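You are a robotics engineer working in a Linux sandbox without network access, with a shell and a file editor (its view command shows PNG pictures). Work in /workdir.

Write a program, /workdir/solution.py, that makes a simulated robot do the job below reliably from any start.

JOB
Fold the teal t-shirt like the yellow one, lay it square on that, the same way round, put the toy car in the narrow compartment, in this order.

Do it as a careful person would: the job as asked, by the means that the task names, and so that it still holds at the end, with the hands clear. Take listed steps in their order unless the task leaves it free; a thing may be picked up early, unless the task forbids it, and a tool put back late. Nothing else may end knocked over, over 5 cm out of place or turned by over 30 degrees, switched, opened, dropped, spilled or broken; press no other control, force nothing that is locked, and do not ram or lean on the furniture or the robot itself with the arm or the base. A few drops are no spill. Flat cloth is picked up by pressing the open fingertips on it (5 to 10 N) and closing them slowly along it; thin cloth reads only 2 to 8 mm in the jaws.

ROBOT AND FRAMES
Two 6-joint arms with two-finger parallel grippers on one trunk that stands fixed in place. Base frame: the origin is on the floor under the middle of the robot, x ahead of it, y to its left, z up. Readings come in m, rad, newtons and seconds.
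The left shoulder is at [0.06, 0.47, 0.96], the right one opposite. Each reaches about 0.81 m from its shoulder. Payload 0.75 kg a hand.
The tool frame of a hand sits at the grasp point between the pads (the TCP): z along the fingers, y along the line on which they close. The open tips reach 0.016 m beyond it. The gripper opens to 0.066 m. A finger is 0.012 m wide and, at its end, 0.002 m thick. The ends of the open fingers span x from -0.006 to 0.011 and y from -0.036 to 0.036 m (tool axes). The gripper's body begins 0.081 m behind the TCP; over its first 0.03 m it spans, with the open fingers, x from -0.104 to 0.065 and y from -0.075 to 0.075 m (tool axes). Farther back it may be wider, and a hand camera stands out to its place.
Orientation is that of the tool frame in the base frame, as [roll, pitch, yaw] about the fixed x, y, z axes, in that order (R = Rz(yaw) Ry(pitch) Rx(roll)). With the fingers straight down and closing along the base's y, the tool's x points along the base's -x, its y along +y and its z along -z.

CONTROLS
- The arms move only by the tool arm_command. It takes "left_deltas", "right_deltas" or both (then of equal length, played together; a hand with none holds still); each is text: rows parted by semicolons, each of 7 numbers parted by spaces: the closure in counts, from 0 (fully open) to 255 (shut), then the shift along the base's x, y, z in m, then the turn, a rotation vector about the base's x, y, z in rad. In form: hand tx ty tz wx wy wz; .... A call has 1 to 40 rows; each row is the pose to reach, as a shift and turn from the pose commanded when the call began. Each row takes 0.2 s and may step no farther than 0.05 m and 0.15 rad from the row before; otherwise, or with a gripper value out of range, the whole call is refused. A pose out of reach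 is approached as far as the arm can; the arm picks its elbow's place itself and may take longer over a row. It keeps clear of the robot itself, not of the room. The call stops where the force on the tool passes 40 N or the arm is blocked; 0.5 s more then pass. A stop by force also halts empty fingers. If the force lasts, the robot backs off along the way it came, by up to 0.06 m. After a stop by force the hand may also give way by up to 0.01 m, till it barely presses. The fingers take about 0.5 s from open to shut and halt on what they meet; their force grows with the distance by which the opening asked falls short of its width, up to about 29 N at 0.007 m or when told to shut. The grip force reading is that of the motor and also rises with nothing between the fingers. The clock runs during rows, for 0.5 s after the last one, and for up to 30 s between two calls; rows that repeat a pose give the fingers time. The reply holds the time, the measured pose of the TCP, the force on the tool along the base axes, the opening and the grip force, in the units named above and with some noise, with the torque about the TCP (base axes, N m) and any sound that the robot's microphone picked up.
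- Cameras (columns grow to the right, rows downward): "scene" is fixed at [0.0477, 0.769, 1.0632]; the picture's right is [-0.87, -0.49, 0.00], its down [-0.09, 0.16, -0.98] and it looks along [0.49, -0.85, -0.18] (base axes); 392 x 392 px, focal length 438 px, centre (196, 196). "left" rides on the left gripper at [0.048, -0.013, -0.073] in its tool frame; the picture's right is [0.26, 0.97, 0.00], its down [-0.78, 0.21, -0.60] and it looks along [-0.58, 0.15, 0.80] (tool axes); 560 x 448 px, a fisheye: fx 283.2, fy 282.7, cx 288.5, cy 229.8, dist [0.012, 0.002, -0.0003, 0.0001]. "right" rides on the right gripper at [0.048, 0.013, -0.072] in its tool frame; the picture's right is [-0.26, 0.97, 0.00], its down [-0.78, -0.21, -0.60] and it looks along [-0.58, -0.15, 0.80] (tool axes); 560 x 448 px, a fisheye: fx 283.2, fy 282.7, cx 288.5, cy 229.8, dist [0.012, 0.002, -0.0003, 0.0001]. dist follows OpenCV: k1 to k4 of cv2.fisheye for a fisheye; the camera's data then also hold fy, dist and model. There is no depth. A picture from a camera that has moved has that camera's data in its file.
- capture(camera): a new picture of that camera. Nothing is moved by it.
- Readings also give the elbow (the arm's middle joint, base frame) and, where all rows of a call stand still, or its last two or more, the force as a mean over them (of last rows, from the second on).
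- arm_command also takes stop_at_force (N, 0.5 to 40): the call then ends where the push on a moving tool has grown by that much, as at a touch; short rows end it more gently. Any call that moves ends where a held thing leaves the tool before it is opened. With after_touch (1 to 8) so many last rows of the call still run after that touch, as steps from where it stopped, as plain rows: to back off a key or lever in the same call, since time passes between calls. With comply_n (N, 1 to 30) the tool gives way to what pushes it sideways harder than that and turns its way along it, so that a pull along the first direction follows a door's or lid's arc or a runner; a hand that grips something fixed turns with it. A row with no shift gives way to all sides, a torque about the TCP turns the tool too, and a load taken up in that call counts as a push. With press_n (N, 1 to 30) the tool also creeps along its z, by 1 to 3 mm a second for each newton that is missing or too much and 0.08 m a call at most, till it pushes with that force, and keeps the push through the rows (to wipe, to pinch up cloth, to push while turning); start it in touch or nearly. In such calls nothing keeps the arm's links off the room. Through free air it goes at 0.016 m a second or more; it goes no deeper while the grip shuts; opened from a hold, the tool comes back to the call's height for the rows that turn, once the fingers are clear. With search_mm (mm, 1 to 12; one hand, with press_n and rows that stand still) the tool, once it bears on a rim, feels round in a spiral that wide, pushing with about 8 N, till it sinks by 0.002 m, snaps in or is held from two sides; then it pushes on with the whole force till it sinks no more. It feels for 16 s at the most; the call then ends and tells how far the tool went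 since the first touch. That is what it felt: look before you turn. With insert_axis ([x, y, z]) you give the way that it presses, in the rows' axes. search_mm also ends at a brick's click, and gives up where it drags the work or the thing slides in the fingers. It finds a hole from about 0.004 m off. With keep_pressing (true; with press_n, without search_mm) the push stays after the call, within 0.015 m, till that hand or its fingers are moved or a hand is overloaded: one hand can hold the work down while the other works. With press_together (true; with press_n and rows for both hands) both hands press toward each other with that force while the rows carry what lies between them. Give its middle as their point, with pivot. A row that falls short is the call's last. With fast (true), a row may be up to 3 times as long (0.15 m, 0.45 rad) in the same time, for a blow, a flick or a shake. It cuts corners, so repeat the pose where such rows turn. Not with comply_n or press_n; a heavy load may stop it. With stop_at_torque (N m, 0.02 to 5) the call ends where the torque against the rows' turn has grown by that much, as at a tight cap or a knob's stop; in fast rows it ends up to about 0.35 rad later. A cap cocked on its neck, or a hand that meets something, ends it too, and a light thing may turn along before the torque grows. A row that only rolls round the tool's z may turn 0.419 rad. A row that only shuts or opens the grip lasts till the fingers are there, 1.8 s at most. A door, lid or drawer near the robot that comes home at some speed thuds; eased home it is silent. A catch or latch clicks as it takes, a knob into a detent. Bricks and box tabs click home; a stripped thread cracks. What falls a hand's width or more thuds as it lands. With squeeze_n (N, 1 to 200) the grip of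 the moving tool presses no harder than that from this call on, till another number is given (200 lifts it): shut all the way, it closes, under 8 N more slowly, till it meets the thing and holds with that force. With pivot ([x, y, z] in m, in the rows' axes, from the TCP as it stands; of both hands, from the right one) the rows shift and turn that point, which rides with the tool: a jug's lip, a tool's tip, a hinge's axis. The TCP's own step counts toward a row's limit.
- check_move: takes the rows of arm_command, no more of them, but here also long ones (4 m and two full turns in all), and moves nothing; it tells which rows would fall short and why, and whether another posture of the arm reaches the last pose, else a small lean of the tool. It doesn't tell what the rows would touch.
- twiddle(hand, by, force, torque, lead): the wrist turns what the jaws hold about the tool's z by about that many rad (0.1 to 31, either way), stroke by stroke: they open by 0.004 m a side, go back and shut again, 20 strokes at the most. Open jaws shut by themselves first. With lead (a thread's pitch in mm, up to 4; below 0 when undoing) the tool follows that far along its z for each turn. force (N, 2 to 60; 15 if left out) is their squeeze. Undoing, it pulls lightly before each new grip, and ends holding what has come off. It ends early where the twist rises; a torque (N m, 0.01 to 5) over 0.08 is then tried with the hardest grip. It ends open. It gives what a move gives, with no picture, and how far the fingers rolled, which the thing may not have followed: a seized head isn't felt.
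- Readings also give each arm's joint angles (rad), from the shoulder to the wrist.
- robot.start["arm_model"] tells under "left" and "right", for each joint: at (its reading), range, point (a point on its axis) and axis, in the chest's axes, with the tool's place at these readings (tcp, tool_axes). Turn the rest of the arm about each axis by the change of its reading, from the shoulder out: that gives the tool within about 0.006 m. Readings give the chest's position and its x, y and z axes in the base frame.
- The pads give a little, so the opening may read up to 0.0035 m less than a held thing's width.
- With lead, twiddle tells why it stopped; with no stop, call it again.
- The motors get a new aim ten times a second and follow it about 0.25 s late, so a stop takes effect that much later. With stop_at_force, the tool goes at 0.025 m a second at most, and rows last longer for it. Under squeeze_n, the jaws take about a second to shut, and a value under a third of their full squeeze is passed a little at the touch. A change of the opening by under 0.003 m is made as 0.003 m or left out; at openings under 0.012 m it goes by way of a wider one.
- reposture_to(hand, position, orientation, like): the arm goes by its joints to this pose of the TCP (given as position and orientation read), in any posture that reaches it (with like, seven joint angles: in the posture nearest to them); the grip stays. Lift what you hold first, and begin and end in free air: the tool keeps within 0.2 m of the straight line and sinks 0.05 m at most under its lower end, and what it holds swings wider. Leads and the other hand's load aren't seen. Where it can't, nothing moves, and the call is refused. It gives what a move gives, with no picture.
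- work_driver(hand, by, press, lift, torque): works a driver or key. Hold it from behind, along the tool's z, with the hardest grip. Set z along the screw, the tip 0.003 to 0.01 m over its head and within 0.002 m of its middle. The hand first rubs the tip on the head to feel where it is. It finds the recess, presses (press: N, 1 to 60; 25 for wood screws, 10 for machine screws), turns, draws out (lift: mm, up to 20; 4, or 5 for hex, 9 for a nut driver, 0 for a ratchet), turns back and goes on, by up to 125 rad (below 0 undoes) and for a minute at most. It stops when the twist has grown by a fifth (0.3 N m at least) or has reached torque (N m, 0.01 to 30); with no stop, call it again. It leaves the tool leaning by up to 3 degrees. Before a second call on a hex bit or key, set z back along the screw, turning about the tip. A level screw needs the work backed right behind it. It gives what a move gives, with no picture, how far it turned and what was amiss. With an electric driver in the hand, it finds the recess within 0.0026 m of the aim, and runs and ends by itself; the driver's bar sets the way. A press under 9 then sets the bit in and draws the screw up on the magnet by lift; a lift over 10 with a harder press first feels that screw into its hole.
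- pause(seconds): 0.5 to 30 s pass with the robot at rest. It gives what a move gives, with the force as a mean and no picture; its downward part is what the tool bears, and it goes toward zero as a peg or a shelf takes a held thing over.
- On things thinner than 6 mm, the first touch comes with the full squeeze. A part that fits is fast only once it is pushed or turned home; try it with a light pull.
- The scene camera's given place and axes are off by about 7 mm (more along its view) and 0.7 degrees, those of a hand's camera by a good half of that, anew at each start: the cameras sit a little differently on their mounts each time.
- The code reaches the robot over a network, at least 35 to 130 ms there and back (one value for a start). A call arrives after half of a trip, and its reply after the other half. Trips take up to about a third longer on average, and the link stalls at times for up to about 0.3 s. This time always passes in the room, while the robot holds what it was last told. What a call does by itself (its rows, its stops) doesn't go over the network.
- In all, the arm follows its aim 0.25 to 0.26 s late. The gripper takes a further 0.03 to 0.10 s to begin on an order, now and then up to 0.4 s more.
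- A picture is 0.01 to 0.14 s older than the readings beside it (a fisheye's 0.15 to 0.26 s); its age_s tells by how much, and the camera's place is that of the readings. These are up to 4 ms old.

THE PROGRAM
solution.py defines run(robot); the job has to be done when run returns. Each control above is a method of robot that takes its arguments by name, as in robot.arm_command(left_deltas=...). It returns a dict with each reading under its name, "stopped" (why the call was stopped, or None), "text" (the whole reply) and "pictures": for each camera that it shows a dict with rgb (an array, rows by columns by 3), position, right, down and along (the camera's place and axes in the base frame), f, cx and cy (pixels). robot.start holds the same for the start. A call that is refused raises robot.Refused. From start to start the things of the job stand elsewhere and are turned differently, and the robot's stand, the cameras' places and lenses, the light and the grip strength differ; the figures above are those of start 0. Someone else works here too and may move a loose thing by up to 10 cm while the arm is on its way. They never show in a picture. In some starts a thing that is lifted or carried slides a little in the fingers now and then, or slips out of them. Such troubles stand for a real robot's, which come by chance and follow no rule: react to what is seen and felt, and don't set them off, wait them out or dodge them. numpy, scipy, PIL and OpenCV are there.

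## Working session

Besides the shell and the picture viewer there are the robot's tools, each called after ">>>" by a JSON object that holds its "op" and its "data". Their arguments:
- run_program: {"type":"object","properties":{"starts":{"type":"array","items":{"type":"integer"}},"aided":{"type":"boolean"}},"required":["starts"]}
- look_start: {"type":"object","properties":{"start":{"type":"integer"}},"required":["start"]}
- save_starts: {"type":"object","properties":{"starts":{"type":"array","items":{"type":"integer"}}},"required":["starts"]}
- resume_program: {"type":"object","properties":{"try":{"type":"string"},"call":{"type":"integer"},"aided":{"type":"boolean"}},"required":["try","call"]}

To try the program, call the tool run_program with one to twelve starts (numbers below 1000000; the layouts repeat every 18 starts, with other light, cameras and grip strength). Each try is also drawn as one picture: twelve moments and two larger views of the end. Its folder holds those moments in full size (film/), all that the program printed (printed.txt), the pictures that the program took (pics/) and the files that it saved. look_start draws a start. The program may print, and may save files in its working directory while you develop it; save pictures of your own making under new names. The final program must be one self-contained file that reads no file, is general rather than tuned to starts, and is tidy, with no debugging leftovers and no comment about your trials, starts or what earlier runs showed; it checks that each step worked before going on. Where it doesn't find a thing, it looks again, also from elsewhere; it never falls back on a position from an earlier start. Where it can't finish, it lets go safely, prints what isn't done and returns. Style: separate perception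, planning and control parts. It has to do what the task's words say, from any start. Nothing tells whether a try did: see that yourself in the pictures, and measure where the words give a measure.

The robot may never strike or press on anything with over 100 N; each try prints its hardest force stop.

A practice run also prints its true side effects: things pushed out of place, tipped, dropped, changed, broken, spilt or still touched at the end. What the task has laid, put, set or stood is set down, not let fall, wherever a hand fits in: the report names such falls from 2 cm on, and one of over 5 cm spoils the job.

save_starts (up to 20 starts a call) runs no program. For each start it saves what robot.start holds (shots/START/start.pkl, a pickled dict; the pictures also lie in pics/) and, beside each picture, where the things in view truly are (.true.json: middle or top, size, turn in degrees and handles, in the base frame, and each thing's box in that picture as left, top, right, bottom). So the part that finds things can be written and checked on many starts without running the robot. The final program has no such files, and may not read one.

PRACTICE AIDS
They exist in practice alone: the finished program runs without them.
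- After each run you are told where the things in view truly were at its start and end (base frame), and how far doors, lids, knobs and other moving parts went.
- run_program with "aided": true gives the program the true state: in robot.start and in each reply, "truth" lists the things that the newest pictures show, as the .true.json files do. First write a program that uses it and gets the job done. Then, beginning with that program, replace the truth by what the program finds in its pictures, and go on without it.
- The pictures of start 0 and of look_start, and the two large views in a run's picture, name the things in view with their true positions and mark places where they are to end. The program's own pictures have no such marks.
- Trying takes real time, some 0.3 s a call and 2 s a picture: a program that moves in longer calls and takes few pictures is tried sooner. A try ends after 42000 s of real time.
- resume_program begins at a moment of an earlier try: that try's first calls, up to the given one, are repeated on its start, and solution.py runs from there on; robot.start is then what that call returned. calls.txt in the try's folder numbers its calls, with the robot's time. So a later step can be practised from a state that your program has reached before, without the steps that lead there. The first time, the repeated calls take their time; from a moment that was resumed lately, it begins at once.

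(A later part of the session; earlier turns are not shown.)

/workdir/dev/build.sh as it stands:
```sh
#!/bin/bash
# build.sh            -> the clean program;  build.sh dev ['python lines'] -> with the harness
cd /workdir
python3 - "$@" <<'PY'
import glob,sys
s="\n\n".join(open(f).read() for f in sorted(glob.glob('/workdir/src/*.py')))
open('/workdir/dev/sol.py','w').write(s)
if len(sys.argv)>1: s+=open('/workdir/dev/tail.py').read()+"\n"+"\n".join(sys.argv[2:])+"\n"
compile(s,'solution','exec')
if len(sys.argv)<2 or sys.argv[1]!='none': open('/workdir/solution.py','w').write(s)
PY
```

```bash
cd /workdir; cat src/d_control.py; 
```

```text
# =====================================================================================
# Control: moving
# =====================================================================================

ROW_SHIFT, ROW_TURN, ROWS_PER_CALL = 0.048, 0.145, 40
SHUT, EMPTY_WIDTH = 0.0, 0.0007


def rows_needed(a, b, shift=ROW_SHIFT, turn=ROW_TURN):
    travel = max(dist(a.tip, b.tip), dist(tcp(a), tcp(b)))
    return int(max(np.ceil(travel / shift), np.ceil(np.linalg.norm(rotvec(b.R @ a.R.T)) / turn), 1))


def tcp(pose):
    return pose.tip - TIP * pose.R[:, 2]


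def row_text(origin, rows):
    lines = []
    for pose, opening in rows:
        closure = int(round(255 * np.clip(1 - opening / FULL_OPENING, 0, 1)))
        change = np.r_[tcp(pose) - tcp(origin), rotvec(pose.R @ origin.R.T)]
        lines.append(f"{closure} " + " ".join(f"{x:.5f}" for x in change))
    return "; ".join(lines)


def early_end(reply):
    """Why a call ended before its last row was done, or None."""
    return reply["stopped"] or next((line for line in reply["text"].splitlines() if "out of reach" in line), None)


def listed(ways):
    return {h: [way] if isinstance(way, Pose) else list(way) for h, way in ways.items()}


class Body:
    """Moves the hands in true coordinates, and keeps the newest readings."""

    def __init__(self, robot):
        self.robot = robot
        chest = np.array(robot.start["chest position"])
        self.arms = {h: Arm(robot.start["arm_model"][h], chest) for h in HANDS}
        self.take(robot.start)
        self.opening = {h: FULL_OPENING for h in HANDS}
        self.holding = {h: False for h in HANDS}
        self.sent, self.aim, self.lag = {}, {}, {}
        for hand in HANDS:
            self.restart(hand)

    def take(self, reply):
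        self.read, self.width = {}, {}
        for hand in HANDS:
            R = Rotation.from_euler("xyz", reply[hand + "_orientation"]).as_matrix()
            self.read[hand] = Pose(np.array(reply[hand + "_position"]) + TIP * R[:, 2], R)
            self.width[hand] = reply[hand + "_width"]

    def restart(self, hand):
        """Go on from the measured pose, which the robot takes as its command after a stop."""
        self.sent[hand], self.aim[hand] = self.read[hand], self.pose(hand)
        self.lag[hand] = np.zeros(6)

    def rest(self):
        """Send both hands to their resting poses, which makes the commanded poses known exactly."""
        for hand, pose in REST.items():
            self.take(self.robot.reposture_to(
                hand=hand, position=tcp(pose).tolist(), like=np.insert(self.arms[hand].inverse(pose), 2, 0).tolist(),
                orientation=Rotation.from_matrix(pose.R).as_euler("xyz").tolist()))
            self.restart(hand)
            self.sent[hand] = pose

    def pose(self, hand):
        return self.arms[hand].true_pose(self.read[hand])

    def held(self):
        """Where the fingertips truly are, with the axes that they were sent to."""
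        return {h: Pose(self.pose(h).tip, self.aim[h].R) for h in HANDS}

    def look(self, *hands, wait=0.5):
        """Pictures from these hands' cameras, once all has come to rest."""
        self.take(self.robot.pause(seconds=wait))
        self.check_holds()
        return [View(self.robot.capture(camera=h)["pictures"][h], self.arms[h], self.read[h]) for h in hands]

    def commands(self, hand, path):
        """The poses to command for a true path: joint errors and friction are allowed for."""
        arm, lag, poses = self.arms[hand], self.lag[hand], []
        before = arm.inverse(self.aim[hand])
        for pose in path:
            q = arm.inverse(pose)
            if q is None:
                raise Failure(f"the {hand} arm does not reach {np.round(pose.tip, 2)}")
            step = q - (q if before is None else before)
            lifting = np.array([0.004, 0.0042 * abs(arm.gravity_torque(q)[1]), 0.014, 0.004, 0.005, 0.005])
            lowering = np.array([0.004, 0.0, 0.002, 0.004, 0.003, 0.005])
            lag = np.clip(lag + 4 * step, -lifting, lowering)
            poses.append((arm.forward(q - arm.joint_error(q) + lag), lag))
            before = q
        return poses

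    def play(self, paths, openings=None):
        """Run equally long true paths, one for each hand named, with one opening or one for each pose."""
        count = max(map(len, paths.values()), default=0)
        done, stops = 0, 0
        while done < count:
            commands = {h: self.commands(h, paths[h][done:]) for h in paths}
            rows, index, last = {h: [] for h in paths}, [], dict(self.sent)
            for i in range(count - done):
                parts = max(rows_needed(last[h], commands[h][i][0]) for h in paths)
                if index and len(index) + parts > ROWS_PER_CALL:
                    break
                for h in paths:
                    opening = self.opening[h] if openings is None else np.broadcast_to(openings, count)[done + i]
                    rows[h] += [(between(last[h], commands[h][i][0], (k + 1) / parts), opening) for k in range(parts)]
                    last[h] = commands[h][i][0]
                index += [i] * parts
            reply = self.robot.arm_command(**{h + "_deltas": row_text(self.sent[h], rows[h]) for h in paths})
            self.take(reply)
            trouble = early_end(reply)
            row = re.search(r"row (\d+)", trouble or "")
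            row = min(int(row[1]), len(index)) - 1 if row else -1
            for h in paths:
                self.sent[h], self.lag[h] = commands[h][index[row]]
                self.aim[h], self.opening[h] = paths[h][done + index[row]], rows[h][row][1]
                if trouble:
                    self.restart(h)
            self.check_holds()
            done, stops = done + index[row] + 1, stops + bool(trouble)
            if stops > 2:
                raise Failure("an arm is held up: " + trouble)

    def check_holds(self):
        lost = [h for h in HANDS if self.holding[h] and self.width[h] < EMPTY_WIDTH]
        for hand in lost:
            self.holding[hand] = False
        if lost:
            raise Failure(f"the {' and the '.join(lost)} hand lost its hold")

    def lines(self, starts, ways, step, turn):
        """Paths along straight lines through the poses, the hands going leg by leg together."""
        paths, at = {h: [] for h in ways}, dict(starts)
        for leg in zip(*ways.values()):
            ends = dict(zip(ways, leg))
            for h, end in ends.items():
                if self.arms[h].margin(end) < -0.05:
                    raise Failure(f"the {h} arm does not reach {np.round(end.tip, 2)}")
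            count = max(rows_needed(at[h], ends[h], step, turn) for h in ways)
            for h in ways:
                paths[h] += [between(at[h], ends[h], (i + 1) / count) for i in range(count)]
            at.update(ends)
        return paths

    def move(self, step=0.028, turn=0.1, opening=None, **ways):
        """Move the hands named along straight lines through their poses."""
        self.play(self.lines(self.aim, listed(ways), step, turn), opening)

    def travel(self, opening=None, step=0.025, **ways):
        """Move the hands named to their first poses by turning each joint evenly, then on along lines."""
        ways, spans, count = listed(ways), {}, 1
        for h, (end, *_) in ways.items():
            spans[h] = start, goal = self.arms[h].inverse(self.aim[h]), self.arms[h].inverse(end)
            if start is None or self.arms[h].margin(end) < 0:
                raise Failure(f"the {h} arm does not reach {np.round(end.tip, 2)}")
            coarse = [self.arms[h].forward(q) for q in np.linspace(start, goal, 7)]
            count = max(count, *(rows_needed(a, b, 0.04 / 6, 0.125 / 6) for a, b in zip(coarse, coarse[1:])))
        onward = self.lines({h: way[0] for h, way in ways.items()}, {h: way[1:] for h, way in ways.items()}, step, 0.1)
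        paths = {h: [self.arms[h].forward(q) for q in np.linspace(*spans[h], count + 1)[1:]] + onward[h] for h in ways}
        self.play(paths, opening)

    def set_opening(self, hands, opening, rows=1):
        """Open or shut the fingers where they are."""
        ramp = np.linspace(max((self.opening[h] for h in hands), default=0), opening, rows + 1)[1:]
        self.holding.update({h: False for h in hands})
        self.play({h: [raised(self.aim[h], 0.0002 * (i % 2 - 1)) for i in range(rows + 1)] for h in hands},
                  [*ramp, opening])
        self.holding.update({h: opening == SHUT and self.width[h] > EMPTY_WIDTH for h in hands})


# =====================================================================================
# Control: taking hold and letting go
# =====================================================================================

class Hands(Body):
    """The ways in which the hands take hold of things."""

    def pressing(self, hand, pose, force):
        """The pose to aim at for the soft arm to press at `pose` with about this force."""
        return raised(pose, -force * self.arms[hand].radius(pose.tip) ** 2 / 310)

    def corrected(self, hand, pose):
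        """The pose to aim at for the hand to get to `pose`, given how far it is off its aim now."""
        return Pose(pose.tip - self.pose(hand).tip + self.aim[hand].tip, pose.R)

    def pinch(self, plan, opening=0.024):
        """Pinch up flat cloth; plan(extra) gives the hands' poses, so much farther from its edge."""
        for extra in (0.0, 0.004, 0.009):
            poses = {h: pose for h, pose in plan(extra).items() if not self.holding[h]}
            first = 0.075 if extra else 0.12
            self.travel(opening, **{h: [raised(pose, up) for up in (first, 0.025)] for h, pose in poses.items()})
            aims = {}
            for h, pose in poses.items():
                arm = self.arms[h]
                creep = along(arm.bearing(pose.tip)) * 0.02 * max(arm.radius(pose.tip) - 0.4, 0)
                aims[h] = self.pressing(h, self.corrected(h, Pose(pose.tip - np.append(creep, -0.002), pose.R)), 7)
            self.move(0.009, **aims)
            self.set_opening(poses, SHUT, 5)
            missed = [h for h in poses if not self.holding[h]]
            if not missed:
                return
            self.release(missed, opening, 0.05)
        raise Failure("the cloth was not caught")

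    def scoop(self, edges, opening):
        """Slide the lower fingers under these edges and shut on all their layers."""
        table = {h: 0.0 for h in edges}

        def poses(*places):
            return {h: [scooping(self.arms[h], *edges[h], depth, table[h] + height, width)
                        for depth, height, width in places] for h in edges}

        self.travel(opening, **poses((-0.02, 0.14, opening), (-0.018, 0.03, opening)))
        self.move(0.012, **poses((-0.014, -0.005, opening)))
        table = {h: self.pose(h).tip[2] - level[0].tip[2] for h, level in poses((0.0, 0.0, opening)).items()}
        if max(table.values()) > 0.015:
            raise Failure("a hand has come down on something")
        self.move(0.01, **poses((-0.014, 0.001, opening), (0.022, 0.003, opening)))
        widths = [*np.linspace(opening, SHUT, 6)[1:], SHUT, SHUT]
        self.play(poses(*((0.022, 0.003 + 0.0007 * i, w) for i, w in enumerate(widths[1:] + [SHUT]))), widths)
        self.holding.update({h: self.width[h] > EMPTY_WIDTH for h in edges})
        if not all(self.holding[h] for h in edges):
            raise Failure("the cloth's edge was not caught")

    def drag(self, hand, poses):
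        """Draw cloth along under the open fingertips."""
        self.travel(FULL_OPENING, **{hand: [raised(poses[0], 0.12), raised(poses[0], 0.04)]})
        self.move(0.015, **{hand: self.pressing(hand, poses[0], 4)})
        self.move(0.02, 0.07, **{hand: [self.pressing(hand, pose, 4) for pose in poses[1:]]})
        self.move(**{hand: raised(poses[-1], 0.1)})

    def release(self, hands, opening=0.025, up=0.1):
        self.set_opening(hands, opening)
        self.move(**{h: reaching(self.arms[h], self.aim[h].tip + UP * up, yaw_of(self.aim[h]))
                     if self.arms[h].margin(raised(self.aim[h], up)) < 0.05 else raised(self.aim[h], up) for h in hands})

    def withdraw(self, opening):
        """Open both hands and draw the fingers out from under the cloth."""
        self.set_opening(HANDS, opening, 3)
        self.move(0.018, **{h: [backed(self.aim[h], 0.04), raised(backed(self.aim[h], 0.05), 0.1)] for h in HANDS})
```

```bash
cd /workdir; cat src/e_task.py
```

```text
# =====================================================================================
# The job
# =====================================================================================

MOST_STEPS = 32
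PARKED = {"left": Pose(np.array([0.33, 0.42, 1.05]), tool_axes(0.0)),
          "right": Pose(np.array([0.3, -0.25, 1.0]), tool_axes(rad(30)))}
VIEWPOINTS = ((-25, 0.0, -0.05), (20, 0.0, 0.04), (-55, 0.05, -0.12), (0, 0.12, 0.08), (-10, -0.08, 0.0))


class Job:
    """The steps of the job. Each looks first, checks what the last one left, and names the next."""

    def __init__(self, robot):
        self.robot = robot
        self.hands = Hands(robot)
        self.arms = self.hands.arms
        self.undone = ["fold the t-shirt", "lay it on the yellow one", "put the car in the compartment"]
        self.bench = self.home = self.box = self.pile = self.compartment = self.car = self.parking = None
        self.shirt_place = self.collar = self.way_back = None
        self.surveys = self.liftings = 0

    def work(self, step, most=MOST_STEPS):
        for _ in range(most):
            try:
                step = step()
            except (Failure, self.robot.Refused) as trouble:
                print(f"Trouble in {step.__name__}: {trouble}")
                self.let_go()
            if step is None:
                return

    # ---------------------------------------------------------------- looking

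    def views_of(self, hand, place, height):
        """Ever more pictures of a place, from several sides."""
        views, side = [], SIDES[hand]
        other = HANDS[1 - HANDS.index(hand)]
        aside = {} if self.hands.holding[other] else {other: PARKED[other]}
        for yaw, ahead, across in VIEWPOINTS:
            pose = viewing(self.arms[hand], place + [ahead, across * side], height, rad(yaw) * side)
            self.hands.travel(FULL_OPENING, **{hand: pose}, **aside)
            views += self.hands.look(hand)
            yield views

    def look_at_shirt(self, level=0.004, height=0.45, least=2):
        shirt = None
        for views in self.views_of("left", self.shirt_place, height):
            shirt = find_shirt(views, level) if len(views) >= least else None
            if shirt and (shirt.whole or self.hands.holding["right"]):
                break
        if shirt is None:
            raise Failure("the teal shirt is not seen")
        self.shirt_place = shirt.block(0.0).centre
        return shirt

    def look_at_box(self):
        """Find the box again, and with it what it holds; gives the pictures."""
        for views in self.views_of("right", self.box.centre, 0.42):
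            box = find_box(views, self.pile) if len(views) > 1 else None
            if box and dist(box.size, self.home.size) < 0.015:
                self.box_is_at(box._replace(size=self.home.size))
                return views
        raise Failure("the box is not seen")

    def box_is_at(self, box):
        self.pile, self.compartment = self.pile.carried(self.box, box), self.compartment.carried(self.box, box)
        self.box = box

    def look_at_car(self):
        for views in self.views_of("right", self.car.centre, 0.33):
            car = find_car(views)
            if car:
                self.car = car
                return
        raise Failure("the car is not seen")

    # ---------------------------------------------------------------- getting ready

    def survey(self):
        hands, views = self.hands, []
        shift = np.array([(0.0, 0.0, 0.0), (0.03, -0.05, 0.02), (-0.02, 0.04, 0.01)])[self.surveys % 3]
        self.surveys += 1
        hands.rest()
        for poses in survey_poses(shift):
            hands.travel(**poses)
            views += hands.look(*HANDS)
        self.bench = bench_on(calibrate(views, list(self.arms.values())))
        hands.aim = {h: hands.pose(h) for h in HANDS}
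        self.pile, self.car = find_pile(views), find_car(views)
        self.home = self.box = self.pile and find_box(views, self.pile)
        shirt = find_shirt(views, 0.004)
        if not (self.box and self.car and shirt):
            raise Failure("not all things of the job are seen")
        self.shirt_place = shirt.block(0.0).centre
        self.compartment = find_compartment(views, self.box, self.pile)
        self.parking = parking_place(self.arms["right"], self.bench, self.box, *free_room(views, self.car))
        return self.make_way

    def make_way(self):
        """Take the car out of the box's way, and the box off the bench."""
        if room_from_box(self.car.centre[None], self.bench, self.box)[0] < 0.05 < dist(self.car.centre, self.parking):
            self.take_car()
            self.set_car_down(self.parking, self.arms["right"].bearing(self.parking), 0.0)
        self.move_box(box_off_the_bench(self.bench, self.box))
        return self.spread

    # ---------------------------------------------------------------- folding

    def spread(self):
        """Lift the shirt by a sleeve, take its lowest corner, and lay it out with one side folded over."""
        hands, left = self.hands, self.arms["left"]
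        self.move_box(box_off_the_bench(self.bench, self.home))
        corner = corner_to_lift(left, self.look_at_shirt(), self.bench, self.liftings)
        self.liftings += 1
        if corner is None:
            raise Failure("no corner of the shirt is in reach")
        hands.travel(FULL_OPENING, right=round_the_hanging_end(self.arms["right"], self.bench)[0])
        hands.pinch(lambda extra: {"left": corner_pinch(left, corner, 0.012 + extra)}, 0.03)
        hands.move(0.04, left=hoisting(left, hands.aim["left"], self.bench))
        hands.move(**diagonal_lay(self.arms, self.bench, self.take_hanging_end()))
        hands.release(["left"], 0.03)
        self.shirt_place = np.array([self.bench.near + 0.15, self.bench.right + 0.2])
        shirt = self.look_at_shirt(least=1)
        lie = fit_pattern(shirt, OPEN_TOP)
        if lie.fit < 0.8:
            raise Failure("the shirt's shoulders have not come to lie open")
        hands.pinch(lambda extra: {"left": shoulder_pinch(left, shirt, lie, 0.018 + extra)})
        self.lay_out()
        return self.fold_side

    def take_hanging_end(self):
        """Take the hanging shirt's lowest end with the right hand; gives the length between the hands."""
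        hands, arm = self.hands, self.arms["right"]
        arc = round_the_hanging_end(arm, self.bench)
        for _ in range(3):
            views = hands.look("right", wait=1.0)
            hands.move(0.04, 0.13, right=arc[1:])
            holder = hands.pose("left").tip
            ends = hanging_ends(views + hands.look("right"), holder)
            if ends:
                end = max(ends, key=lambda end: dist(end, holder)) - 0.004 * UP
                hands.move(0.03, opening=0.055, right=taking_the_end(arm, self.bench, end))
                hands.set_opening(["right"], SHUT, 2)
                if hands.holding["right"]:
                    return dist(holder, end)
            hands.move(0.04, 0.13, FULL_OPENING, right=arc[::-1])
        raise Failure("the shirt's hanging end was not caught")

    def lay_out(self):
        """Lay the shirt, held by a shoulder and a hem corner, on its front."""
        held = self.hands.held()
        if not 0.27 < dist(held["left"].tip, held["right"].tip) < 0.36:
            raise Failure("the hands do not hold the ends of one side")
        ways, turning = curtain_lay(self.arms, self.bench, held)
        self.hands.move(0.033, **ways)
        self.hands.move(0.02, right=turning)
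        self.hands.release(HANDS)
        self.shirt_place = np.array([self.bench.near + 0.15, self.bench.right + 0.18])

    def fold_side(self):
        """Fold the side that still lies open over the back."""
        shirt = self.look_at_shirt()
        lie = fit_pattern(shirt, OPEN_SIDE)
        corner = shirt.corner_near(lie.table(HEM_CORNER))
        folded = folded_edge(shirt, lie)
        if lie.fit < 0.85 or corner is None or shirt.star is not None or not 0.055 < np.median(folded) < 0.105:
            return self.spread
        self.collar = lie.angle + np.pi / 2
        self.hands.pinch(lambda extra: {"left": sleeve_pinch(self.arms["left"], shirt, lie, 0.013 + extra),
                                        "right": hem_pinch(self.arms["right"], corner, 0.016 + extra)}, 0.023)
        crease = np.clip(STRIP_WIDTH - np.median(folded), 0.075, 0.09)
        self.hands.move(0.025, 0.13, **side_fold(self.arms, lie, self.hands.held(), crease))
        self.hands.release(HANDS)
        return self.fold_across

    def fold_across(self):
        """Turn the strip's collar toward the robot, then fold the collar half over the hem half."""
        shirt = self.look_at_shirt(0.008, 0.48)
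        strip = shirt.block(self.collar)
        if abs(strip.size[0] - STRIP_LENGTH) > 0.035 or abs(strip.size[1] - STRIP_WIDTH) > 0.04:
            return self.spread
        if abs(wrap(strip.yaw - np.pi)) > rad(25):
            self.hands.drag("left", strip_swing(self.arms["left"], self.bench, strip))
            self.collar, self.shirt_place = np.pi, np.array([self.bench.near + 0.17, 0.13])
            return self.fold_across
        strip = strip.facing(0.0)
        edges = shirt.sides(strip, FLIP_HOLD - strip.size[0] / 2)
        self.hands.scoop(side_scoops(strip, edges), 0.045)
        self.hands.move(0.025, 0.13, **collar_flip(self.arms, self.bench, strip, edges))
        self.hands.withdraw(0.04)
        self.shirt_place = self.shirt_place - [0.06, 0.0]
        return self.lay_on_pile

    def lay_on_pile(self):
        """Bring the box within reach of both hands, and carry the folded shirt onto the yellow one."""
        shirt = self.look_at_shirt(0.018, 0.38)
        packet = shirt.block(0.0)
        if shirt.star is None or np.abs(packet.size - PACKET_SIZE).max() > 0.04:
            return self.spread
        self.undone = self.undone[-2:]
        edges = shirt.sides(packet, packet.size[0] / 2 - CARRY_HOLD)
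        self.move_box(box_for_laying(self.arms, self.bench, self.box, self.pile, packet, edges))
        views = self.look_at_box()
        self.pile = find_pile(views) or self.pile
        self.compartment = find_compartment(views, self.box, self.pile)
        self.hands.scoop(side_scoops(packet, edges), 0.064)
        self.hands.move(0.02, 0.08, **carrying(self.arms, packet, edges, self.pile))
        self.hands.withdraw(0.035)
        self.undone = self.undone[-1:]
        return self.stow_car

    # ---------------------------------------------------------------- the car and the box

    def stow_car(self):
        self.look_at_box()
        self.take_car()
        self.set_car_down(self.compartment.centre, self.compartment.yaw + np.pi / 2, 0.014)
        self.look_at_car()
        if self.compartment.distance(self.car.centre) > 0:
            raise Failure("the car is not in the compartment")
        self.undone = []
        return None

    def take_car(self):
        hands, arm = self.hands, self.arms["right"]
        self.look_at_car()
        hands.travel(FULL_OPENING, right=raised(car_grip(arm, self.car.centre, self.car.yaw, CAR_GRIP), 0.11))
        car = find_car(hands.look("right"))
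        if car is None or dist(car.centre, self.car.centre) > 0.02:
            raise Failure("the car is no longer where it was")
        grip = car_grip(arm, car.centre, car.yaw, CAR_GRIP)
        hands.move(0.02, right=raised(grip, 0.045))
        hands.move(0.015, right=hands.corrected("right", grip))
        hands.set_opening(["right"], SHUT, 3)
        self.way_back = [raised(grip, 0.13), grip]
        if not 0.018 < hands.width["right"] < 0.045:
            raise Failure("the car was not caught")
        hands.move(right=raised(grip, 0.13))

    def set_car_down(self, place, yaw, height):
        hands = self.hands
        pose = car_grip(self.arms["right"], place, yaw, CAR_GRIP + height)
        hands.travel(right=[raised(pose, 0.13 - height), raised(pose, 0.08 - height)])
        hands.move(0.012, right=hands.corrected("right", pose))
        hands.release(["right"], hands.width["right"] + 0.008)
        self.car, self.way_back = self.car._replace(centre=place), None

    def move_box(self, place):
        """Slide the box to this place by its end wall, unless it stands there."""
        hands, arm = self.hands, self.arms["right"]
        for _ in range(3):
            if np.linalg.norm(self.box.corners() - place.corners(), axis=1).max() < 0.02:
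                return
            self.look_at_box()
            hands.travel(0.036, right=wall_grip(arm, self.box, 0.17))
            hands.move(0.018, right=wall_grip(arm, self.box, 0.045))
            hands.set_opening(["right"], SHUT, 3)
            self.way_back = []
            if not hands.holding["right"]:
                raise Failure("the box's wall was not caught")
            hands.move(0.02, 0.06, right=wall_grip(arm, place, 0.045))
            hands.release(["right"], 0.03)
            self.way_back = None
            self.box_is_at(place)

    # ---------------------------------------------------------------- ending

    def let_go(self):
        """Set down what the hands hold, and send them to rest."""
        hands, way_back, self.way_back = self.hands, self.way_back, None
        holding = [h for h in HANDS if hands.holding[h]]
        hands.holding = {h: False for h in HANDS}
        for action in (lambda: hands.release([h for h in HANDS if h not in holding[:1]], 0.04),
                       lambda: hands.move(**{h: setting_down(self.arms[h], hands.aim[h], self.bench)
                                             if way_back is None else way_back for h in holding[:1]}),
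                       lambda: hands.release(holding[:1], 0.04, 0.14), hands.rest):
            try:
                action()
            except (Failure, self.robot.Refused) as trouble:
                print("Trouble in letting go:", trouble)

    def return_box(self):
        if self.home:
            self.move_box(self.home)
        self.hands.rest()


def run(robot):
    job = Job(robot)
    job.work(job.survey)
    job.work(job.return_box, 4)
    print("Not done: " + ", ".join(job.undone) if job.undone else "The job is done.")
```

```bash
cd /workdir; dev/build.sh dev "OPTS['stop']=lambda n,h: h.count('spread')>1 or h.count(n)>3 or len(h)>14" "OPTS['scene']={'fold_across':[2,4,6],'lay_on_pile':[3,5,6]}"; cat dev/g.sh dev/pick.py
```

```text
#!/bin/bash
for r in /workdir/runs/$1*; do echo == $(basename $r); grep -E "PINCH|stopped|SHORT|NOTE" $r/log.txt | sed 's/np.float64//g; s/array//g; s/\([0-9]\.[0-9][0-9][0-9][0-9]\)[0-9]*/\1/g' | cut -c1-${2:-200}; done
"""python3 dev/pick.py cols N  RUN_startS:id:t[cx,cy,half,z] | RUN:id:c[x0,y0,size] | RUN:id:r"""
from tv import *
N=int(sys.argv[2]); ims=[]; lab=[]; C={}
for s in sys.argv[3:]:
    run,i,k=s.split(':'); p=runpath(run)
    if p not in C: C[p]=pickle.load(open(p+'/log.pkl','rb'))
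    if int(i)>=len(C[p]): continue
    r=C[p][int(i)]; a=eval(k[1:] or '0')
    if k[0]=='t': im=topview(r,grid(a[0]-a[2],a[0]+a[2],a[1]-a[2],a[1]+a[2],2*a[2]/N,a[3]))
    else:
        a=a or ([0,0,392] if r['side']=='scene' else [56,0,448]); im=cv2.resize(bgr(r['pic']['rgb'])[a[1]:a[1]+a[2],a[0]:a[0]+a[2]],(N,N),interpolation=cv2.INTER_CUBIC)
    ims.append(im[:N,:N]); lab.append(f'{run}:{i}')
montage(ims,int(sys.argv[1]),'/workdir/dev/t.png',1,lab)
```

>>> {"op": "run_program", "data": {"starts": [0,3], "aided": true}}

```text
start 0: the program ran to its end; ended at 363 s after 215 calls; force stops 0; side effects: none; picture: runs/048_start0/film.png
truly, at the start (base frame, m): teal t-shirt middle [0.573, 0.34, 0.762], its own corners (two of the hem, then the upper outer ends) [[0.488, 0.322, 0.742], [0.578, 0.256, 0.741], [0.635, 0.278, 0.741], [0.464, 0.392, 0.741]], the middle of its top edge [0.634, 0.346, 0.742], 26% lying open; toy car middle [0.475, -0.253, 0.759], turned 115.0 degrees
truly, at the end (base frame, m): teal t-shirt middle [0.754, -0.285, 0.799], its own corners (two of the hem, then the upper outer ends) [[0.799, -0.236, 0.793], [0.806, -0.292, 0.798], [0.764, -0.273, 0.804], [0.75, -0.292, 0.791]], the middle of its top edge [0.852, -0.256, 0.786], 30% lying open; toy car middle [0.612, -0.317, 0.789], turned 99.0 degrees; narrow compartment top [0.602, -0.316, 0.77], turned -82.0 degrees; small glue bottle middle [0.482, -0.538, 0.793], turned -93.0 degrees; round paste brush middle [0.396, -0.554, 0.757], turned 0.0 degrees; spare roller sleeve middle [0.563, -0.495, 0.77], turned 90.0 degrees; small glue bottle middle [0.485, -0.592, 0.793], turned -70.0 degrees; pink gift box middle [0.722, -0.299, 0.774], turned -82.0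 degrees
undone []

start 3: the program ran to its end; ended at 114 s after 81 calls; force stops 0; side effects: toy car on the floor; toy car was dropped, not set down; picture: runs/048_start3/film.png
truly, at the start (base frame, m): teal t-shirt middle [0.517, 0.339, 0.762], its own corners (two of the hem, then the upper outer ends) [[0.431, 0.33, 0.742], [0.514, 0.255, 0.741], [0.572, 0.271, 0.741], [0.414, 0.402, 0.741]], the middle of its top edge [0.578, 0.339, 0.742], 25% lying open; toy car middle [0.376, -0.192, 0.759], turned 142.0 degrees; narrow compartment top [0.493, -0.311, 0.77], turned -75.0 degrees; pink gift box middle [0.611, -0.28, 0.774], turned -75.0 degrees; folded yellow t-shirt middle [0.643, -0.271, 0.774], turned -75.0 degrees; folded white t-shirt middle [0.643, -0.268, 0.754], turned -75.0 degrees
truly, at the end (base frame, m): teal t-shirt middle [0.517, 0.339, 0.762], its own corners (two of the hem, then the upper outer ends) [[0.431, 0.33, 0.742], [0.514, 0.255, 0.741], [0.572, 0.271, 0.741], [0.414, 0.402, 0.741]], the middle of its top edge [0.578, 0.339, 0.742], 25% lying open; toy car middle [0.499, -0.882, 0.018], turned -43.0 degrees; narrow compartment top [0.503, -0.309, 0.77], turned -76.0 degrees; small glue bottle middle [0.385, -0.52, 0.793], turned -90.0 degrees; spare roller sleeve middle [0.463, -0.495, 0.77], turned 90.0 degrees; pink gift box middle [0.622, -0.28, 0.774], turned -76.0 degrees; round paste brush middle [0.296, -0.554, 0.757], turned 0.0 degrees; spare roller sleeve middle [0.463, -0.558, 0.77], turned 90.0 degrees; small glue bottle middle [0.385, -0.592, 0.793], turned -70.0 degrees; folded yellow t-shirt middle [0.652, -0.271, 0.774], turned -76.0 degrees; folded white t-shirt middle [0.652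, -0.268, 0.754], turned -76.0 degrees
Trouble in make_way: the right hand lost its hold
Trouble in make_way: the right hand lost its hold
Trouble in make_way: the car is not seen
halted
```

View /workdir/runs/048_start0/film.png

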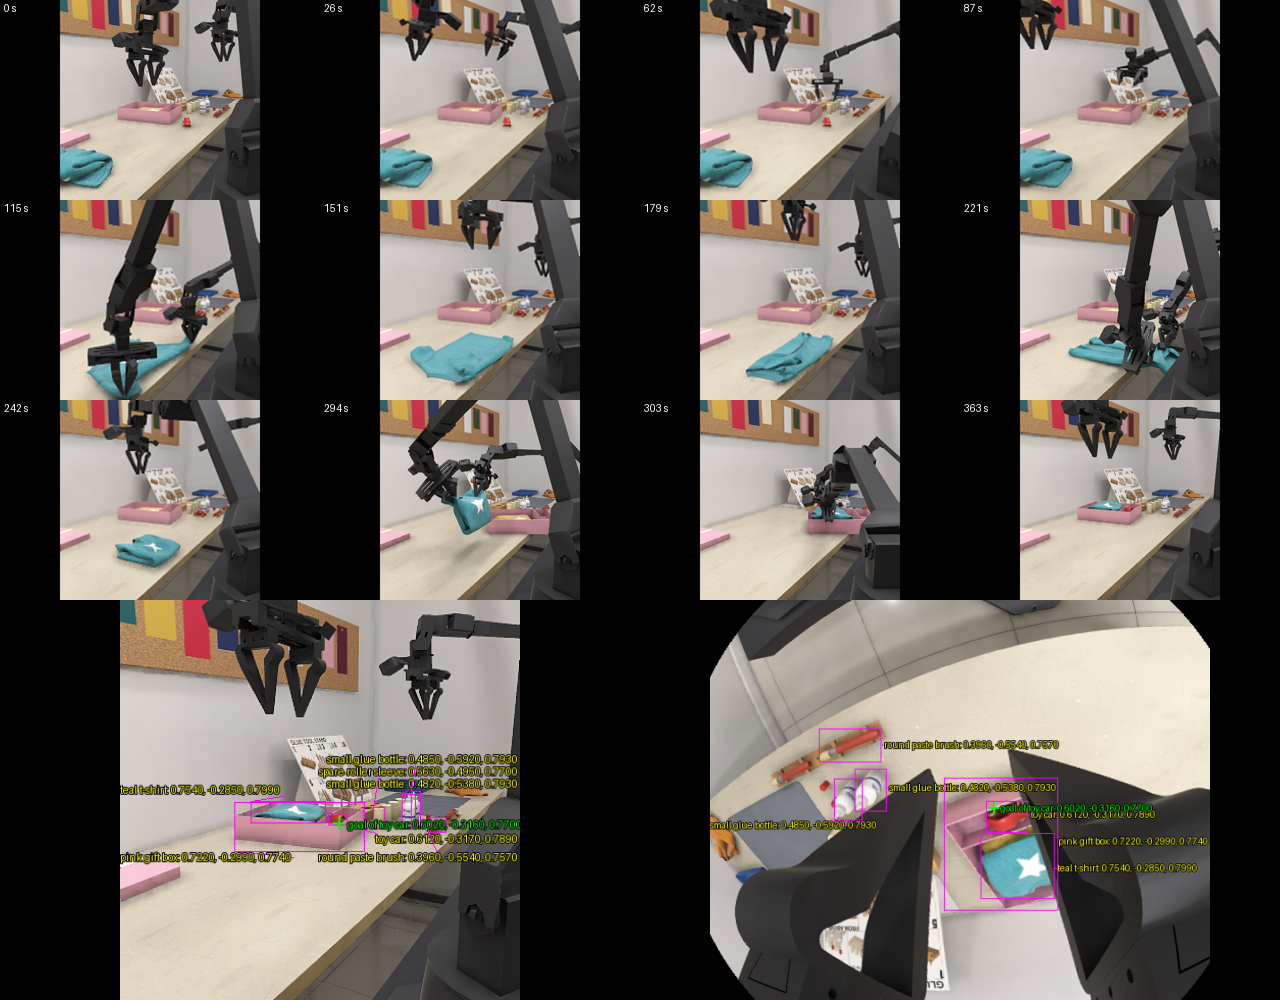

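```bash
cd /workdir; dev/g.sh 048 220
```

```text
== 048_start0
NOTE STEP survey after call 0 t=0.0 real=0
NOTE calibrate [0.334  1.0071 0.4711]
NOTE find_pile c=[ 0.747 -0.296] yaw=9 size=[0.174 0.163]
NOTE find_car c=[ 0.475 -0.252] yaw=113 size=[0.074 0.041]
NOTE find_box c=[ 0.723 -0.302] yaw=8 size=[0.311 0.213]
NOTE find_shirt n=16 shot=15 c=[0.578 0.336] yaw=29 size=[0.2   0.207] fill=0.71 star=None whole=True
NOTE find_compartment c=[ 0.6   -0.319] yaw=8 size=[0.056 0.207]
NOTE parking_place [ 0.48  -0.466]
NOTE STEP make_way after call 34 t=31.7 real=73
NOTE find_car c=[ 0.474 -0.25 ] yaw=117 size=[0.074 0.041]
NOTE find_car c=[ 0.474 -0.254] yaw=115 size=[0.074 0.041]
NOTE SHUT {'right': (0.027, [0.473, -0.255, 0.753])}
NOTE STEP spread after call 48 t=76.9 real=130
NOTE find_shirt n=2 shot=19 c=[0.574 0.336] yaw=34 size=[0.193 0.218] fill=0.71 star=None whole=True
NOTE corner_to_lift (([0.454, 0.386]), 79)
NOTE SHUT {'left': (0.0053, [0.467, 0.381, 0.74])}
NOTE hanging_ends ([[0.49, 0.054, 0.924], [0.494, 0.12, 0.932]], ([0.474, 0.118, 1.336]))
NOTE SHUT {'right': (0.0025, [0.498, 0.057, 0.914])}
NOTE find_shirt n=1 shot=22 c=[0.488 0.213] yaw=0 size=[0.294 0.404] fill=0.63 star=[0.4661 0.2252] whole=False
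NOTE fit_pattern [0.281 0.066] -50 fit=1.00
NOTE SHUT {'left': (0.0036, [0.604, 0.191, 0.743])}
NOTE STEP fold_side after call 80 t=148.6 real=679
NOTE find_shirt n=2 shot=24 c=[0.482 0.136] yaw=-4 size=[0.291 0.386] fill=0.78 star=None whole=True
NOTE fit_pattern [ 0.434 -0.046] 3 fit=0.95
NOTE folded_edge [84 88 90 93 93 91 90 89 87 85 83 79 77 73 71 70]
NOTE SHUT {'left': (0.0038, [0.619, 0.233, 0.741]), 'right': (0.0029, [0.556, -0.033, 0.746])}
NOTE STEP fold_across after call 92 t=171.1 real=852
NOTE find_shirt n=2 shot=26 c=[0.419 0.133] yaw=2 size=[0.163 0.381] fill=0.91 star=None whole=False
NOTE find_shirt n=3 shot=27 c=[0.419 0.133] yaw=3 size=[0.164 0.381] fill=0.90 star=None whole=False
NOTE find_shirt n=4 shot=28 c=[0.42  0.134] yaw=2 size=[0.164 0.381] fill=0.90 star=None whole=False
NOTE find_shirt n=5 shot=29 c=[0.419 0.134] yaw=2 size=[0.164 0.381] fill=0.90 star=None whole=True
NOTE STEP fold_across after call 111 t=202.3 real=986
NOTE find_shirt n=2 shot=31 c=[0.561 0.135] yaw=-10 size=[0.39  0.165] fill=0.88 star=None whole=True
NOTE SCOOP {'left': (0.0044, [0.459, 0.204, 0.745]), 'right': (0.0087, [0.442, 0.108, 0.75])}
NOTE STEP lay_on_pile after call 131 t=233.1 real=1229
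NOTE find_shirt n=2 shot=37 c=[0.466 0.129] yaw=-0 size=[0.2   0.188] fill=0.86 star=[0.4409 0.1315] whole=False
NOTE find_shirt n=3 shot=38 c=[0.466 0.129] yaw=0 size=[0.2   0.188] fill=0.86 star=[0.4411 0.131 ] whole=False
NOTE find_shirt n=4 shot=39 c=[0.465 0.129] yaw=-1 size=[0.198 0.19 ] fill=0.86 star=[0.4411 0.131 ] whole=False
NOTE find_shirt n=5 shot=40 c=[0.466 0.129] yaw=0 size=[0.199 0.189] fill=0.86 star=[0.4412 0.1307] whole=True
NOTE box_for_laying c=[ 0.41 -0.25] yaw=30 size=[0.311 0.213]
NOTE find_box c=[ 0.723 -0.302] yaw=8 size=[0.304 0.213]
NOTE SHUT {'right': (0.0027, [0.566, -0.321, 0.78])}
NOTE find_box c=[ 0.411 -0.257] yaw=28 size=[0.31  0.212]
NOTE find_pile c=[ 0.435 -0.242] yaw=28 size=[0.18  0.164]
NOTE find_compartment c=[ 0.304 -0.315] yaw=28 size=[0.06  0.207]
NOTE SCOOP {'left': (0.0084, [0.502, 0.194, 0.747]), 'right': (0.0063, [0.5, 0.064, 0.754])}
NOTE STEP stow_car after call 178 t=306.7 real=1615
NOTE find_box c=[ 0.41  -0.251] yaw=29 size=[0.309 0.212]
NOTE find_car c=[ 0.48  -0.466] yaw=179 size=[0.074 0.041]
NOTE find_car c=[ 0.479 -0.466] yaw=179 size=[0.074 0.041]
NOTE SHUT {'right': (0.027, [0.478, -0.464, 0.753])}
NOTE find_car c=[ 0.314 -0.312] yaw=119 size=[0.074 0.041]
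NOTE STEP return_box after call 201 t=339.8 real=1683
NOTE find_box c=[ 0.41  -0.252] yaw=29 size=[0.309 0.211]
NOTE SHUT {'right': (0.0027, [0.273, -0.327, 0.784])}
NOTE PRINT undone []
== 048_start3
NOTE STEP survey after call 0 t=0.0 real=0
NOTE calibrate [0.2369 0.8989 0.4695]
NOTE find_pile c=[ 0.638 -0.274] yaw=14 size=[0.178 0.163]
NOTE find_car c=[ 0.377 -0.193] yaw=143 size=[0.074 0.041]
NOTE find_box c=[ 0.613 -0.281] yaw=15 size=[0.31  0.217]
NOTE find_shirt n=16 shot=15 c=[0.519 0.335] yaw=25 size=[0.194 0.208] fill=0.72 star=None whole=True
NOTE find_compartment c=[ 0.495 -0.312] yaw=15 size=[0.06  0.211]
NOTE parking_place [ 0.38  -0.458]
NOTE STEP make_way after call 34 t=33.3 real=71
NOTE find_car c=[ 0.375 -0.192] yaw=143 size=[0.074 0.041]
NOTE find_car c=[ 0.377 -0.196] yaw=142 size=[0.074 0.041]
NOTE SHUT {'right': (0.0267, [0.377, -0.197, 0.754])}
NOTE STOP 69.2 stopped in row 5 (right hand): the held thing left the tool; the commanded pose is now the measured one
NOTE PRINT Trouble in make_way: the right hand lost its hold
NOTE STEP make_way after call 48 t=75.3 real=117
NOTE find_car c=[ 0.405 -0.256] yaw=61 size=[0.074 0.041]
NOTE find_car c=[ 0.398 -0.257] yaw=61 size=[0.074 0.041]
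NOTE SHUT {'right': (0.0267, [0.397, -0.258, 0.753])}
NOTE STOP 87.8 stopped in row 5 (right hand): the held thing left the tool; the commanded pose is now the measured one
NOTE PRINT Trouble in make_way: the right hand lost its hold
NOTE STEP make_way after call 62 t=93.0 real=143
NOTE find_car None
NOTE find_car None
NOTE find_car None
NOTE find_car None
NOTE find_car None
NOTE PRINT Trouble in make_way: the car is not seen
NOTE STEP make_way after call 81 t=114.4 real=172
NOTE PRINT halted
```

```bash
cd /workdir; sed -n '/STEP make_way/,$p' runs/048_start3/log.txt | cut -c1-230 | head -80; sed -n 40,62p runs/048_start3/calls.txt | cut -c1-260; ls runs/048_start3 runs/048_start3/film
```

```text
NOTE STEP make_way after call 34 t=33.3 real=71
  #35 t=56.0 (90s) views_of right tip=[ 0.3531 -0.1531  0.9753] e=[-1.5 -0.2 -5.6] eR=[-0.5  0.7 -0. ] w=0.066 m=0.75 F=[11.9, 11.8, 3.4]
  #35 t=56.0 (90s) views_of left tip=[0.3322 0.4189 1.0472] e=[ 2.1 -1.1 -2.8] eR=[ 0.   0.5 -0.1] w=0.066 m=0.63 F=[12.3, -2.7, 3.5]
  shot 16 right [[0.431, 0.33, 0.742], [0.514, 0.255, 0.741], [0.572, 0.271, 0.741], [0.414, 0.402, 0.741]] [0.578, 0.339, 0.742] 0.8
NOTE find_car c=[ 0.375 -0.192] yaw=143 size=[0.074 0.041]
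  #38 t=61.4 (98s) take_car right tip=[ 0.3746 -0.1922  0.8628] e=[-0.6 -0.2 -2.2] eR=[ 0.1  0.2 -0.5] w=0.066 m=0.78 F=[2.0, 2.0, 5.5]
  shot 17 right [[0.431, 0.33, 0.742], [0.514, 0.255, 0.741], [0.572, 0.271, 0.741], [0.414, 0.402, 0.741]] [0.578, 0.339, 0.742] 0.8
NOTE find_car c=[ 0.377 -0.196] yaw=142 size=[0.074 0.041]
  #41 t=64.1 (102s) move right tip=[ 0.3766 -0.1965  0.7985] e=[-0.1 -0.6 -1.5] eR=[0.1 0.4 0. ] w=0.066 m=0.77 F=[1.6, 1.4, 4.9]
  #42 t=65.3 (103s) move right tip=[ 0.3769 -0.1959  0.755 ] e=[ 0.1 -0.6 -1.5] eR=[ 0.1  0.3 -0. ] w=0.066 m=0.67 F=[3.7, 2.3, 5.1]
  #43 t=66.9 (105s) _logged_set right tip=[ 0.3767 -0.1966  0.7538] e=[-0.1 -1.3 -2.7] eR=[-0.   0.2 -0. ] w=0.0267 m=0.67 F=[4.0, 2.2, 3.0]
NOTE SHUT {'right': (0.0267, [0.377, -0.197, 0.754])}
NOTE STOP 69.2 stopped in row 5 (right hand): the held thing left the tool; the commanded pose is now the measured one
  #44 t=69.2 (109s) move right tip=[ 0.3775 -0.1972  0.8812] e=[0. 0. 0.] eR=[0. 0. 0.] w=0.0 m=0.73 F=[-3.1, -2.4, -0.9]
NOTE PRINT Trouble in make_way: the right hand lost its hold
  #45 t=70.2 (110s) _logged_set left tip=[0.3319 0.4192 1.0473] e=[ 1.8 -0.7 -2.7] eR=[0.  0.6 0.3] w=0.0399 m=0.63 F=[-0.3, 0.5, -1.2]
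  #45 t=70.2 (110s) _logged_set right tip=[ 0.3775 -0.1972  0.8812] e=[0. 0. 0.] eR=[0. 0. 0.] w=0.0399 m=0.90 F=[-4.1, -2.6, -1.4]
  #46 t=71.7 (112s) move left tip=[0.3348 0.4191 1.1472] e=[ 4.7 -0.9 -2.8] eR=[0.  0.3 0.4] w=0.0399 m=0.29 F=[-9.4, 2.2, -10.2]
  #46 t=71.7 (112s) move right tip=[ 0.3799 -0.1962  0.9826] e=[2.3 1.  1.4] eR=[ 0.6 -0.5 -0.2] w=0.0399 m=0.76 F=[-0.3, -0.8, -7.3]
NOTE STEP make_way after call 48 t=75.3 real=117
  #49 t=76.9 (120s) views_of right tip=[ 0.352  -0.1513  0.9797] e=[-1.1  1.1 -1.2] eR=[-0.   0.2 -0.1] w=0.066 m=0.60 F=[-9.3, -9.7, -3.9]
  #49 t=76.9 (120s) views_of left tip=[0.3314 0.4191 1.0473] e=[ 1.3 -0.8 -2.8] eR=[0.2 0.7 0.1] w=0.066 m=0.52 F=[11.1, -2.0, 6.5]
  shot 18 right [[0.431, 0.33, 0.742], [0.514, 0.255, 0.741], [0.572, 0.271, 0.741], [0.414, 0.402, 0.741]] [0.578, 0.339, 0.742] 0.8
NOTE find_car c=[ 0.405 -0.256] yaw=61 size=[0.074 0.041]
  #52 t=80.0 (124s) take_car right tip=[ 0.4054 -0.2562  0.8632] e=[-0.   0.2 -1.8] eR=[ 0.2  0.3 -0.2] w=0.066 m=0.82 F=[3.1, 1.1, 5.7]
  shot 19 right [[0.431, 0.33, 0.742], [0.514, 0.255, 0.741], [0.572, 0.271, 0.741], [0.414, 0.402, 0.741]] [0.578, 0.339, 0.742] 0.8
NOTE find_car c=[ 0.398 -0.257] yaw=61 size=[0.074 0.041]
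  #55 t=82.7 (128s) move right tip=[ 0.3975 -0.2568  0.7988] e=[-0.8  0.3 -1.2] eR=[ 0.3  0.2 -0. ] w=0.066 m=0.76 F=[3.6, 0.4, 5.4]
  #56 t=83.9 (130s) move right tip=[ 0.3983 -0.2571  0.7561] e=[-0.7  0.3 -0. ] eR=[ 0.3  0.  -0. ] w=0.0657 m=0.64 F=[-0.1, 0.3, 10.2]
  #57 t=85.5 (133s) _logged_set right tip=[ 0.3974 -0.2583  0.7531] e=[-1.7 -0.9 -3. ] eR=[ 0.1  0.3 -0.3] w=0.0267 m=0.64 F=[0.7, 0.2, 2.5]
NOTE SHUT {'right': (0.0267, [0.397, -0.258, 0.753])}
NOTE STOP 87.8 stopped in row 5 (right hand): the held thing left the tool; the commanded pose is now the measured one
  #58 t=87.8 (137s) move right tip=[ 0.3968 -0.2556  0.8817] e=[0. 0. 0.] eR=[0. 0. 0.] w=0.0 m=0.71 F=[-2.2, -0.9, -0.2]
NOTE PRINT Trouble in make_way: the right hand lost its hold
  #59 t=88.8 (138s) _logged_set left tip=[0.3307 0.4203 1.0467] e=[ 0.5  0.3 -3.3] eR=[-0.1  0.8  0.3] w=0.0399 m=0.63 F=[-2.0, -1.2, -4.5]
  #59 t=88.8 (138s) _logged_set right tip=[ 0.3971 -0.256   0.8817] e=[ 0.3 -0.4  0. ] eR=[-0.2 -0.   0.1] w=0.0399 m=0.97 F=[-3.7, -2.0, -0.9]
  #60 t=90.2 (140s) move left tip=[0.3318 0.4196 1.1469] e=[ 1.7 -0.3 -3.2] eR=[0.  0.8 0.2] w=0.0399 m=0.29 F=[-9.0, 1.5, -10.5]
  #60 t=90.2 (140s) move right tip=[ 0.4004 -0.2551  0.9835] e=[3.6 0.5 1.7] eR=[ 0.3 -0.6  0. ] w=0.0399 m=0.79 F=[-0.4, 0.2, -7.4]
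NOTE STEP make_way after call 62 t=93.0 real=143
  #63 t=94.4 (145s) views_of right tip=[ 0.382  -0.2163  0.9786] e=[-1.2  0.5 -2.4] eR=[-0.1  0.4 -0.2] w=0.066 m=0.61 F=[0.9, 0.7, 4.3]
  #63 t=94.4 (145s) views_of left tip=[0.3324 0.4183 1.0471] e=[ 2.3 -1.6 -3. ] eR=[0.1 0.6 0. ] w=0.066 m=0.53 F=[11.2, -2.3, 5.8]
  shot 20 right [[0.431, 0.33, 0.742], [0.514, 0.255, 0.741], [0.572, 0.271, 0.741], [0.414, 0.402, 0.741]] [0.578, 0.339, 0.742] 0.8
NOTE find_car None
  #66 t=97.7 (150s) views_of right tip=[ 0.3826 -0.2883  0.9763] e=[ 0.2 -0.2 -4.6] eR=[-0.1  0.4 -0.1] w=0.066 m=0.79 F=[12.1, 7.9, 3.5]
  #66 t=97.7 (150s) views_of left tip=[0.3315 0.4197 1.0463] e=[ 1.4 -0.2 -3.8] eR=[0.1 0.6 0.1] w=0.066 m=0.63 F=[12.8, -2.4, 5.5]
  shot 21 right [[0.431, 0.33, 0.742], [0.514, 0.255, 0.741], [0.572, 0.271, 0.741], [0.414, 0.402, 0.741]] [0.578, 0.339, 0.742] 0.8
NOTE find_car None
  #69 t=101.8 (155s) views_of right tip=[ 0.4409 -0.1554  0.9781] e=[-0.5  1.1 -2.8] eR=[ 0.1  0.3 -0.2] w=0.066 m=0.63 F=[-14.4, -12.6, -6.9]
  #69 t=101.8 (155s) views_of left tip=[0.3315 0.4197 1.0463] e=[ 1.4 -0.2 -3.8] eR=[0.1 0.6 0.1] w=0.066 m=0.63 F=[10.9, -2.5, 5.1]
  shot 22 right [[0.431, 0.33, 0.742], [0.514, 0.255, 0.741], [0.572, 0.271, 0.741], [0.414, 0.402, 0.741]] [0.578, 0.339, 0.742] 0.8
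NOTE find_car None
  #72 t=105.4 (160s) views_of right tip=[ 0.5009 -0.3362  0.9748] e=[-0.   0.2 -6.1] eR=[-0.   0.5  0.1] w=0.066 m=0.64 F=[18.2, 5.1, 3.8]
  #72 t=105.4 (160s) views_of left tip=[0.3314 0.4199 1.0463] e=[ 1.3 -0.  -3.8] eR=[0.1 0.5 0.1] w=0.066 m=0.63 F=[9.4, -2.3, 3.6]
  shot 23 right [[0.431, 0.33, 0.742], [0.514, 0.255, 0.741], [0.572, 0.271, 0.741], [0.414, 0.402, 0.741]] [0.578, 0.339, 0.742] 0.8
NOTE find_car None
  #75 t=108.5 (165s) views_of right tip=[ 0.3031 -0.2598  0.9783] e=[ 1.7  0.9 -2.7] eR=[-0.   0.3 -0.1] w=0.066 m=0.73 F=[8.2, 7.4, 2.9]
  #75 t=108.5 (165s) views_of left tip=[0.3312 0.4199 1.0464] e=[ 1.1 -0.  -3.7] eR=[0.1 0.5 0.1] w=0.066 m=0.63 F=[11.7, -2.2, 5.7]
  shot 24 right [[0.431, 0.33, 0.742], [0.514, 0.255, 0.741], [0.572, 0.271, 0.741], [0.414, 0.402, 0.741]] [0.578, 0.339, 0.742] 0.8
NOTE find_car None
NOTE PRINT Trouble in make_way: the car is not seen
  #78 t=110.8 (168s) _logged_set left tip=[0.3313 0.4201 1.0463] e=[ 1.2  0.1 -3.7] eR=[-0.1  0.6  0.1] w=0.0399 m=0.63 F=[2.9, -0.5, -2.9]
  #78 t=110.8 (168s) _logged_set right tip=[ 0.3016 -0.2595  0.9776] e=[ 0.3  1.2 -3.4] eR=[-0.2  0.4 -0. ] w=0.0399 m=0.86 F=[9.7, 5.8, 1.9]
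  #79 t=112.2 (169s) move left tip=[0.3307 0.4207 1.1493] e=[ 0.6  0.7 -0.7] eR=[-0.2 -0.1  0.1] w=0.0399 m=0.29 F=[-9.3, 2.4, -10.3]
  #79 t=112.2 (169s) move right tip=[ 0.3017 -0.2595  1.0774] e=[ 0.4  1.2 -3.5] eR=[-0.1  0.1 -0.1] w=0.0399 m=0.52 F=[-6.5, -5.3, -7.5]
NOTE STEP make_way after call 81 t=114.4 real=172
NOTE PRINT halted
40 62.6 s capture
41 64.1 s arm_command
42 65.3 s arm_command
43 66.9 s arm_command
44 69.2 s arm_command
45 70.2 s arm_command
46 71.7 s arm_command
47 72.8 s reposture_to
48 75.3 s reposture_to
49 76.9 s arm_command
50 78.0 s pause
51 78.1 s capture
52 80.0 s arm_command
53 81.1 s pause
54 81.2 s capture
55 82.7 s arm_command
56 83.9 s arm_command
57 85.5 s arm_command
58 87.8 s arm_command
59 88.8 s arm_command
60 90.2 s arm_command
61 91.5 s reposture_to
62 93.0 s reposture_to
runs/048_start3:
calls.txt
film
film.png
log.pkl
log.txt
pics
printed.txt
snaps.pkl
solution.py

runs/048_start3/film:
00_0s.png
01_12s.png
02_18s.png
03_32s.png
04_56s.png
05_67s.png
06_73s.png
07_84s.png
08_90s.png
09_102s.png
10_108s.png
11_114s.png
```

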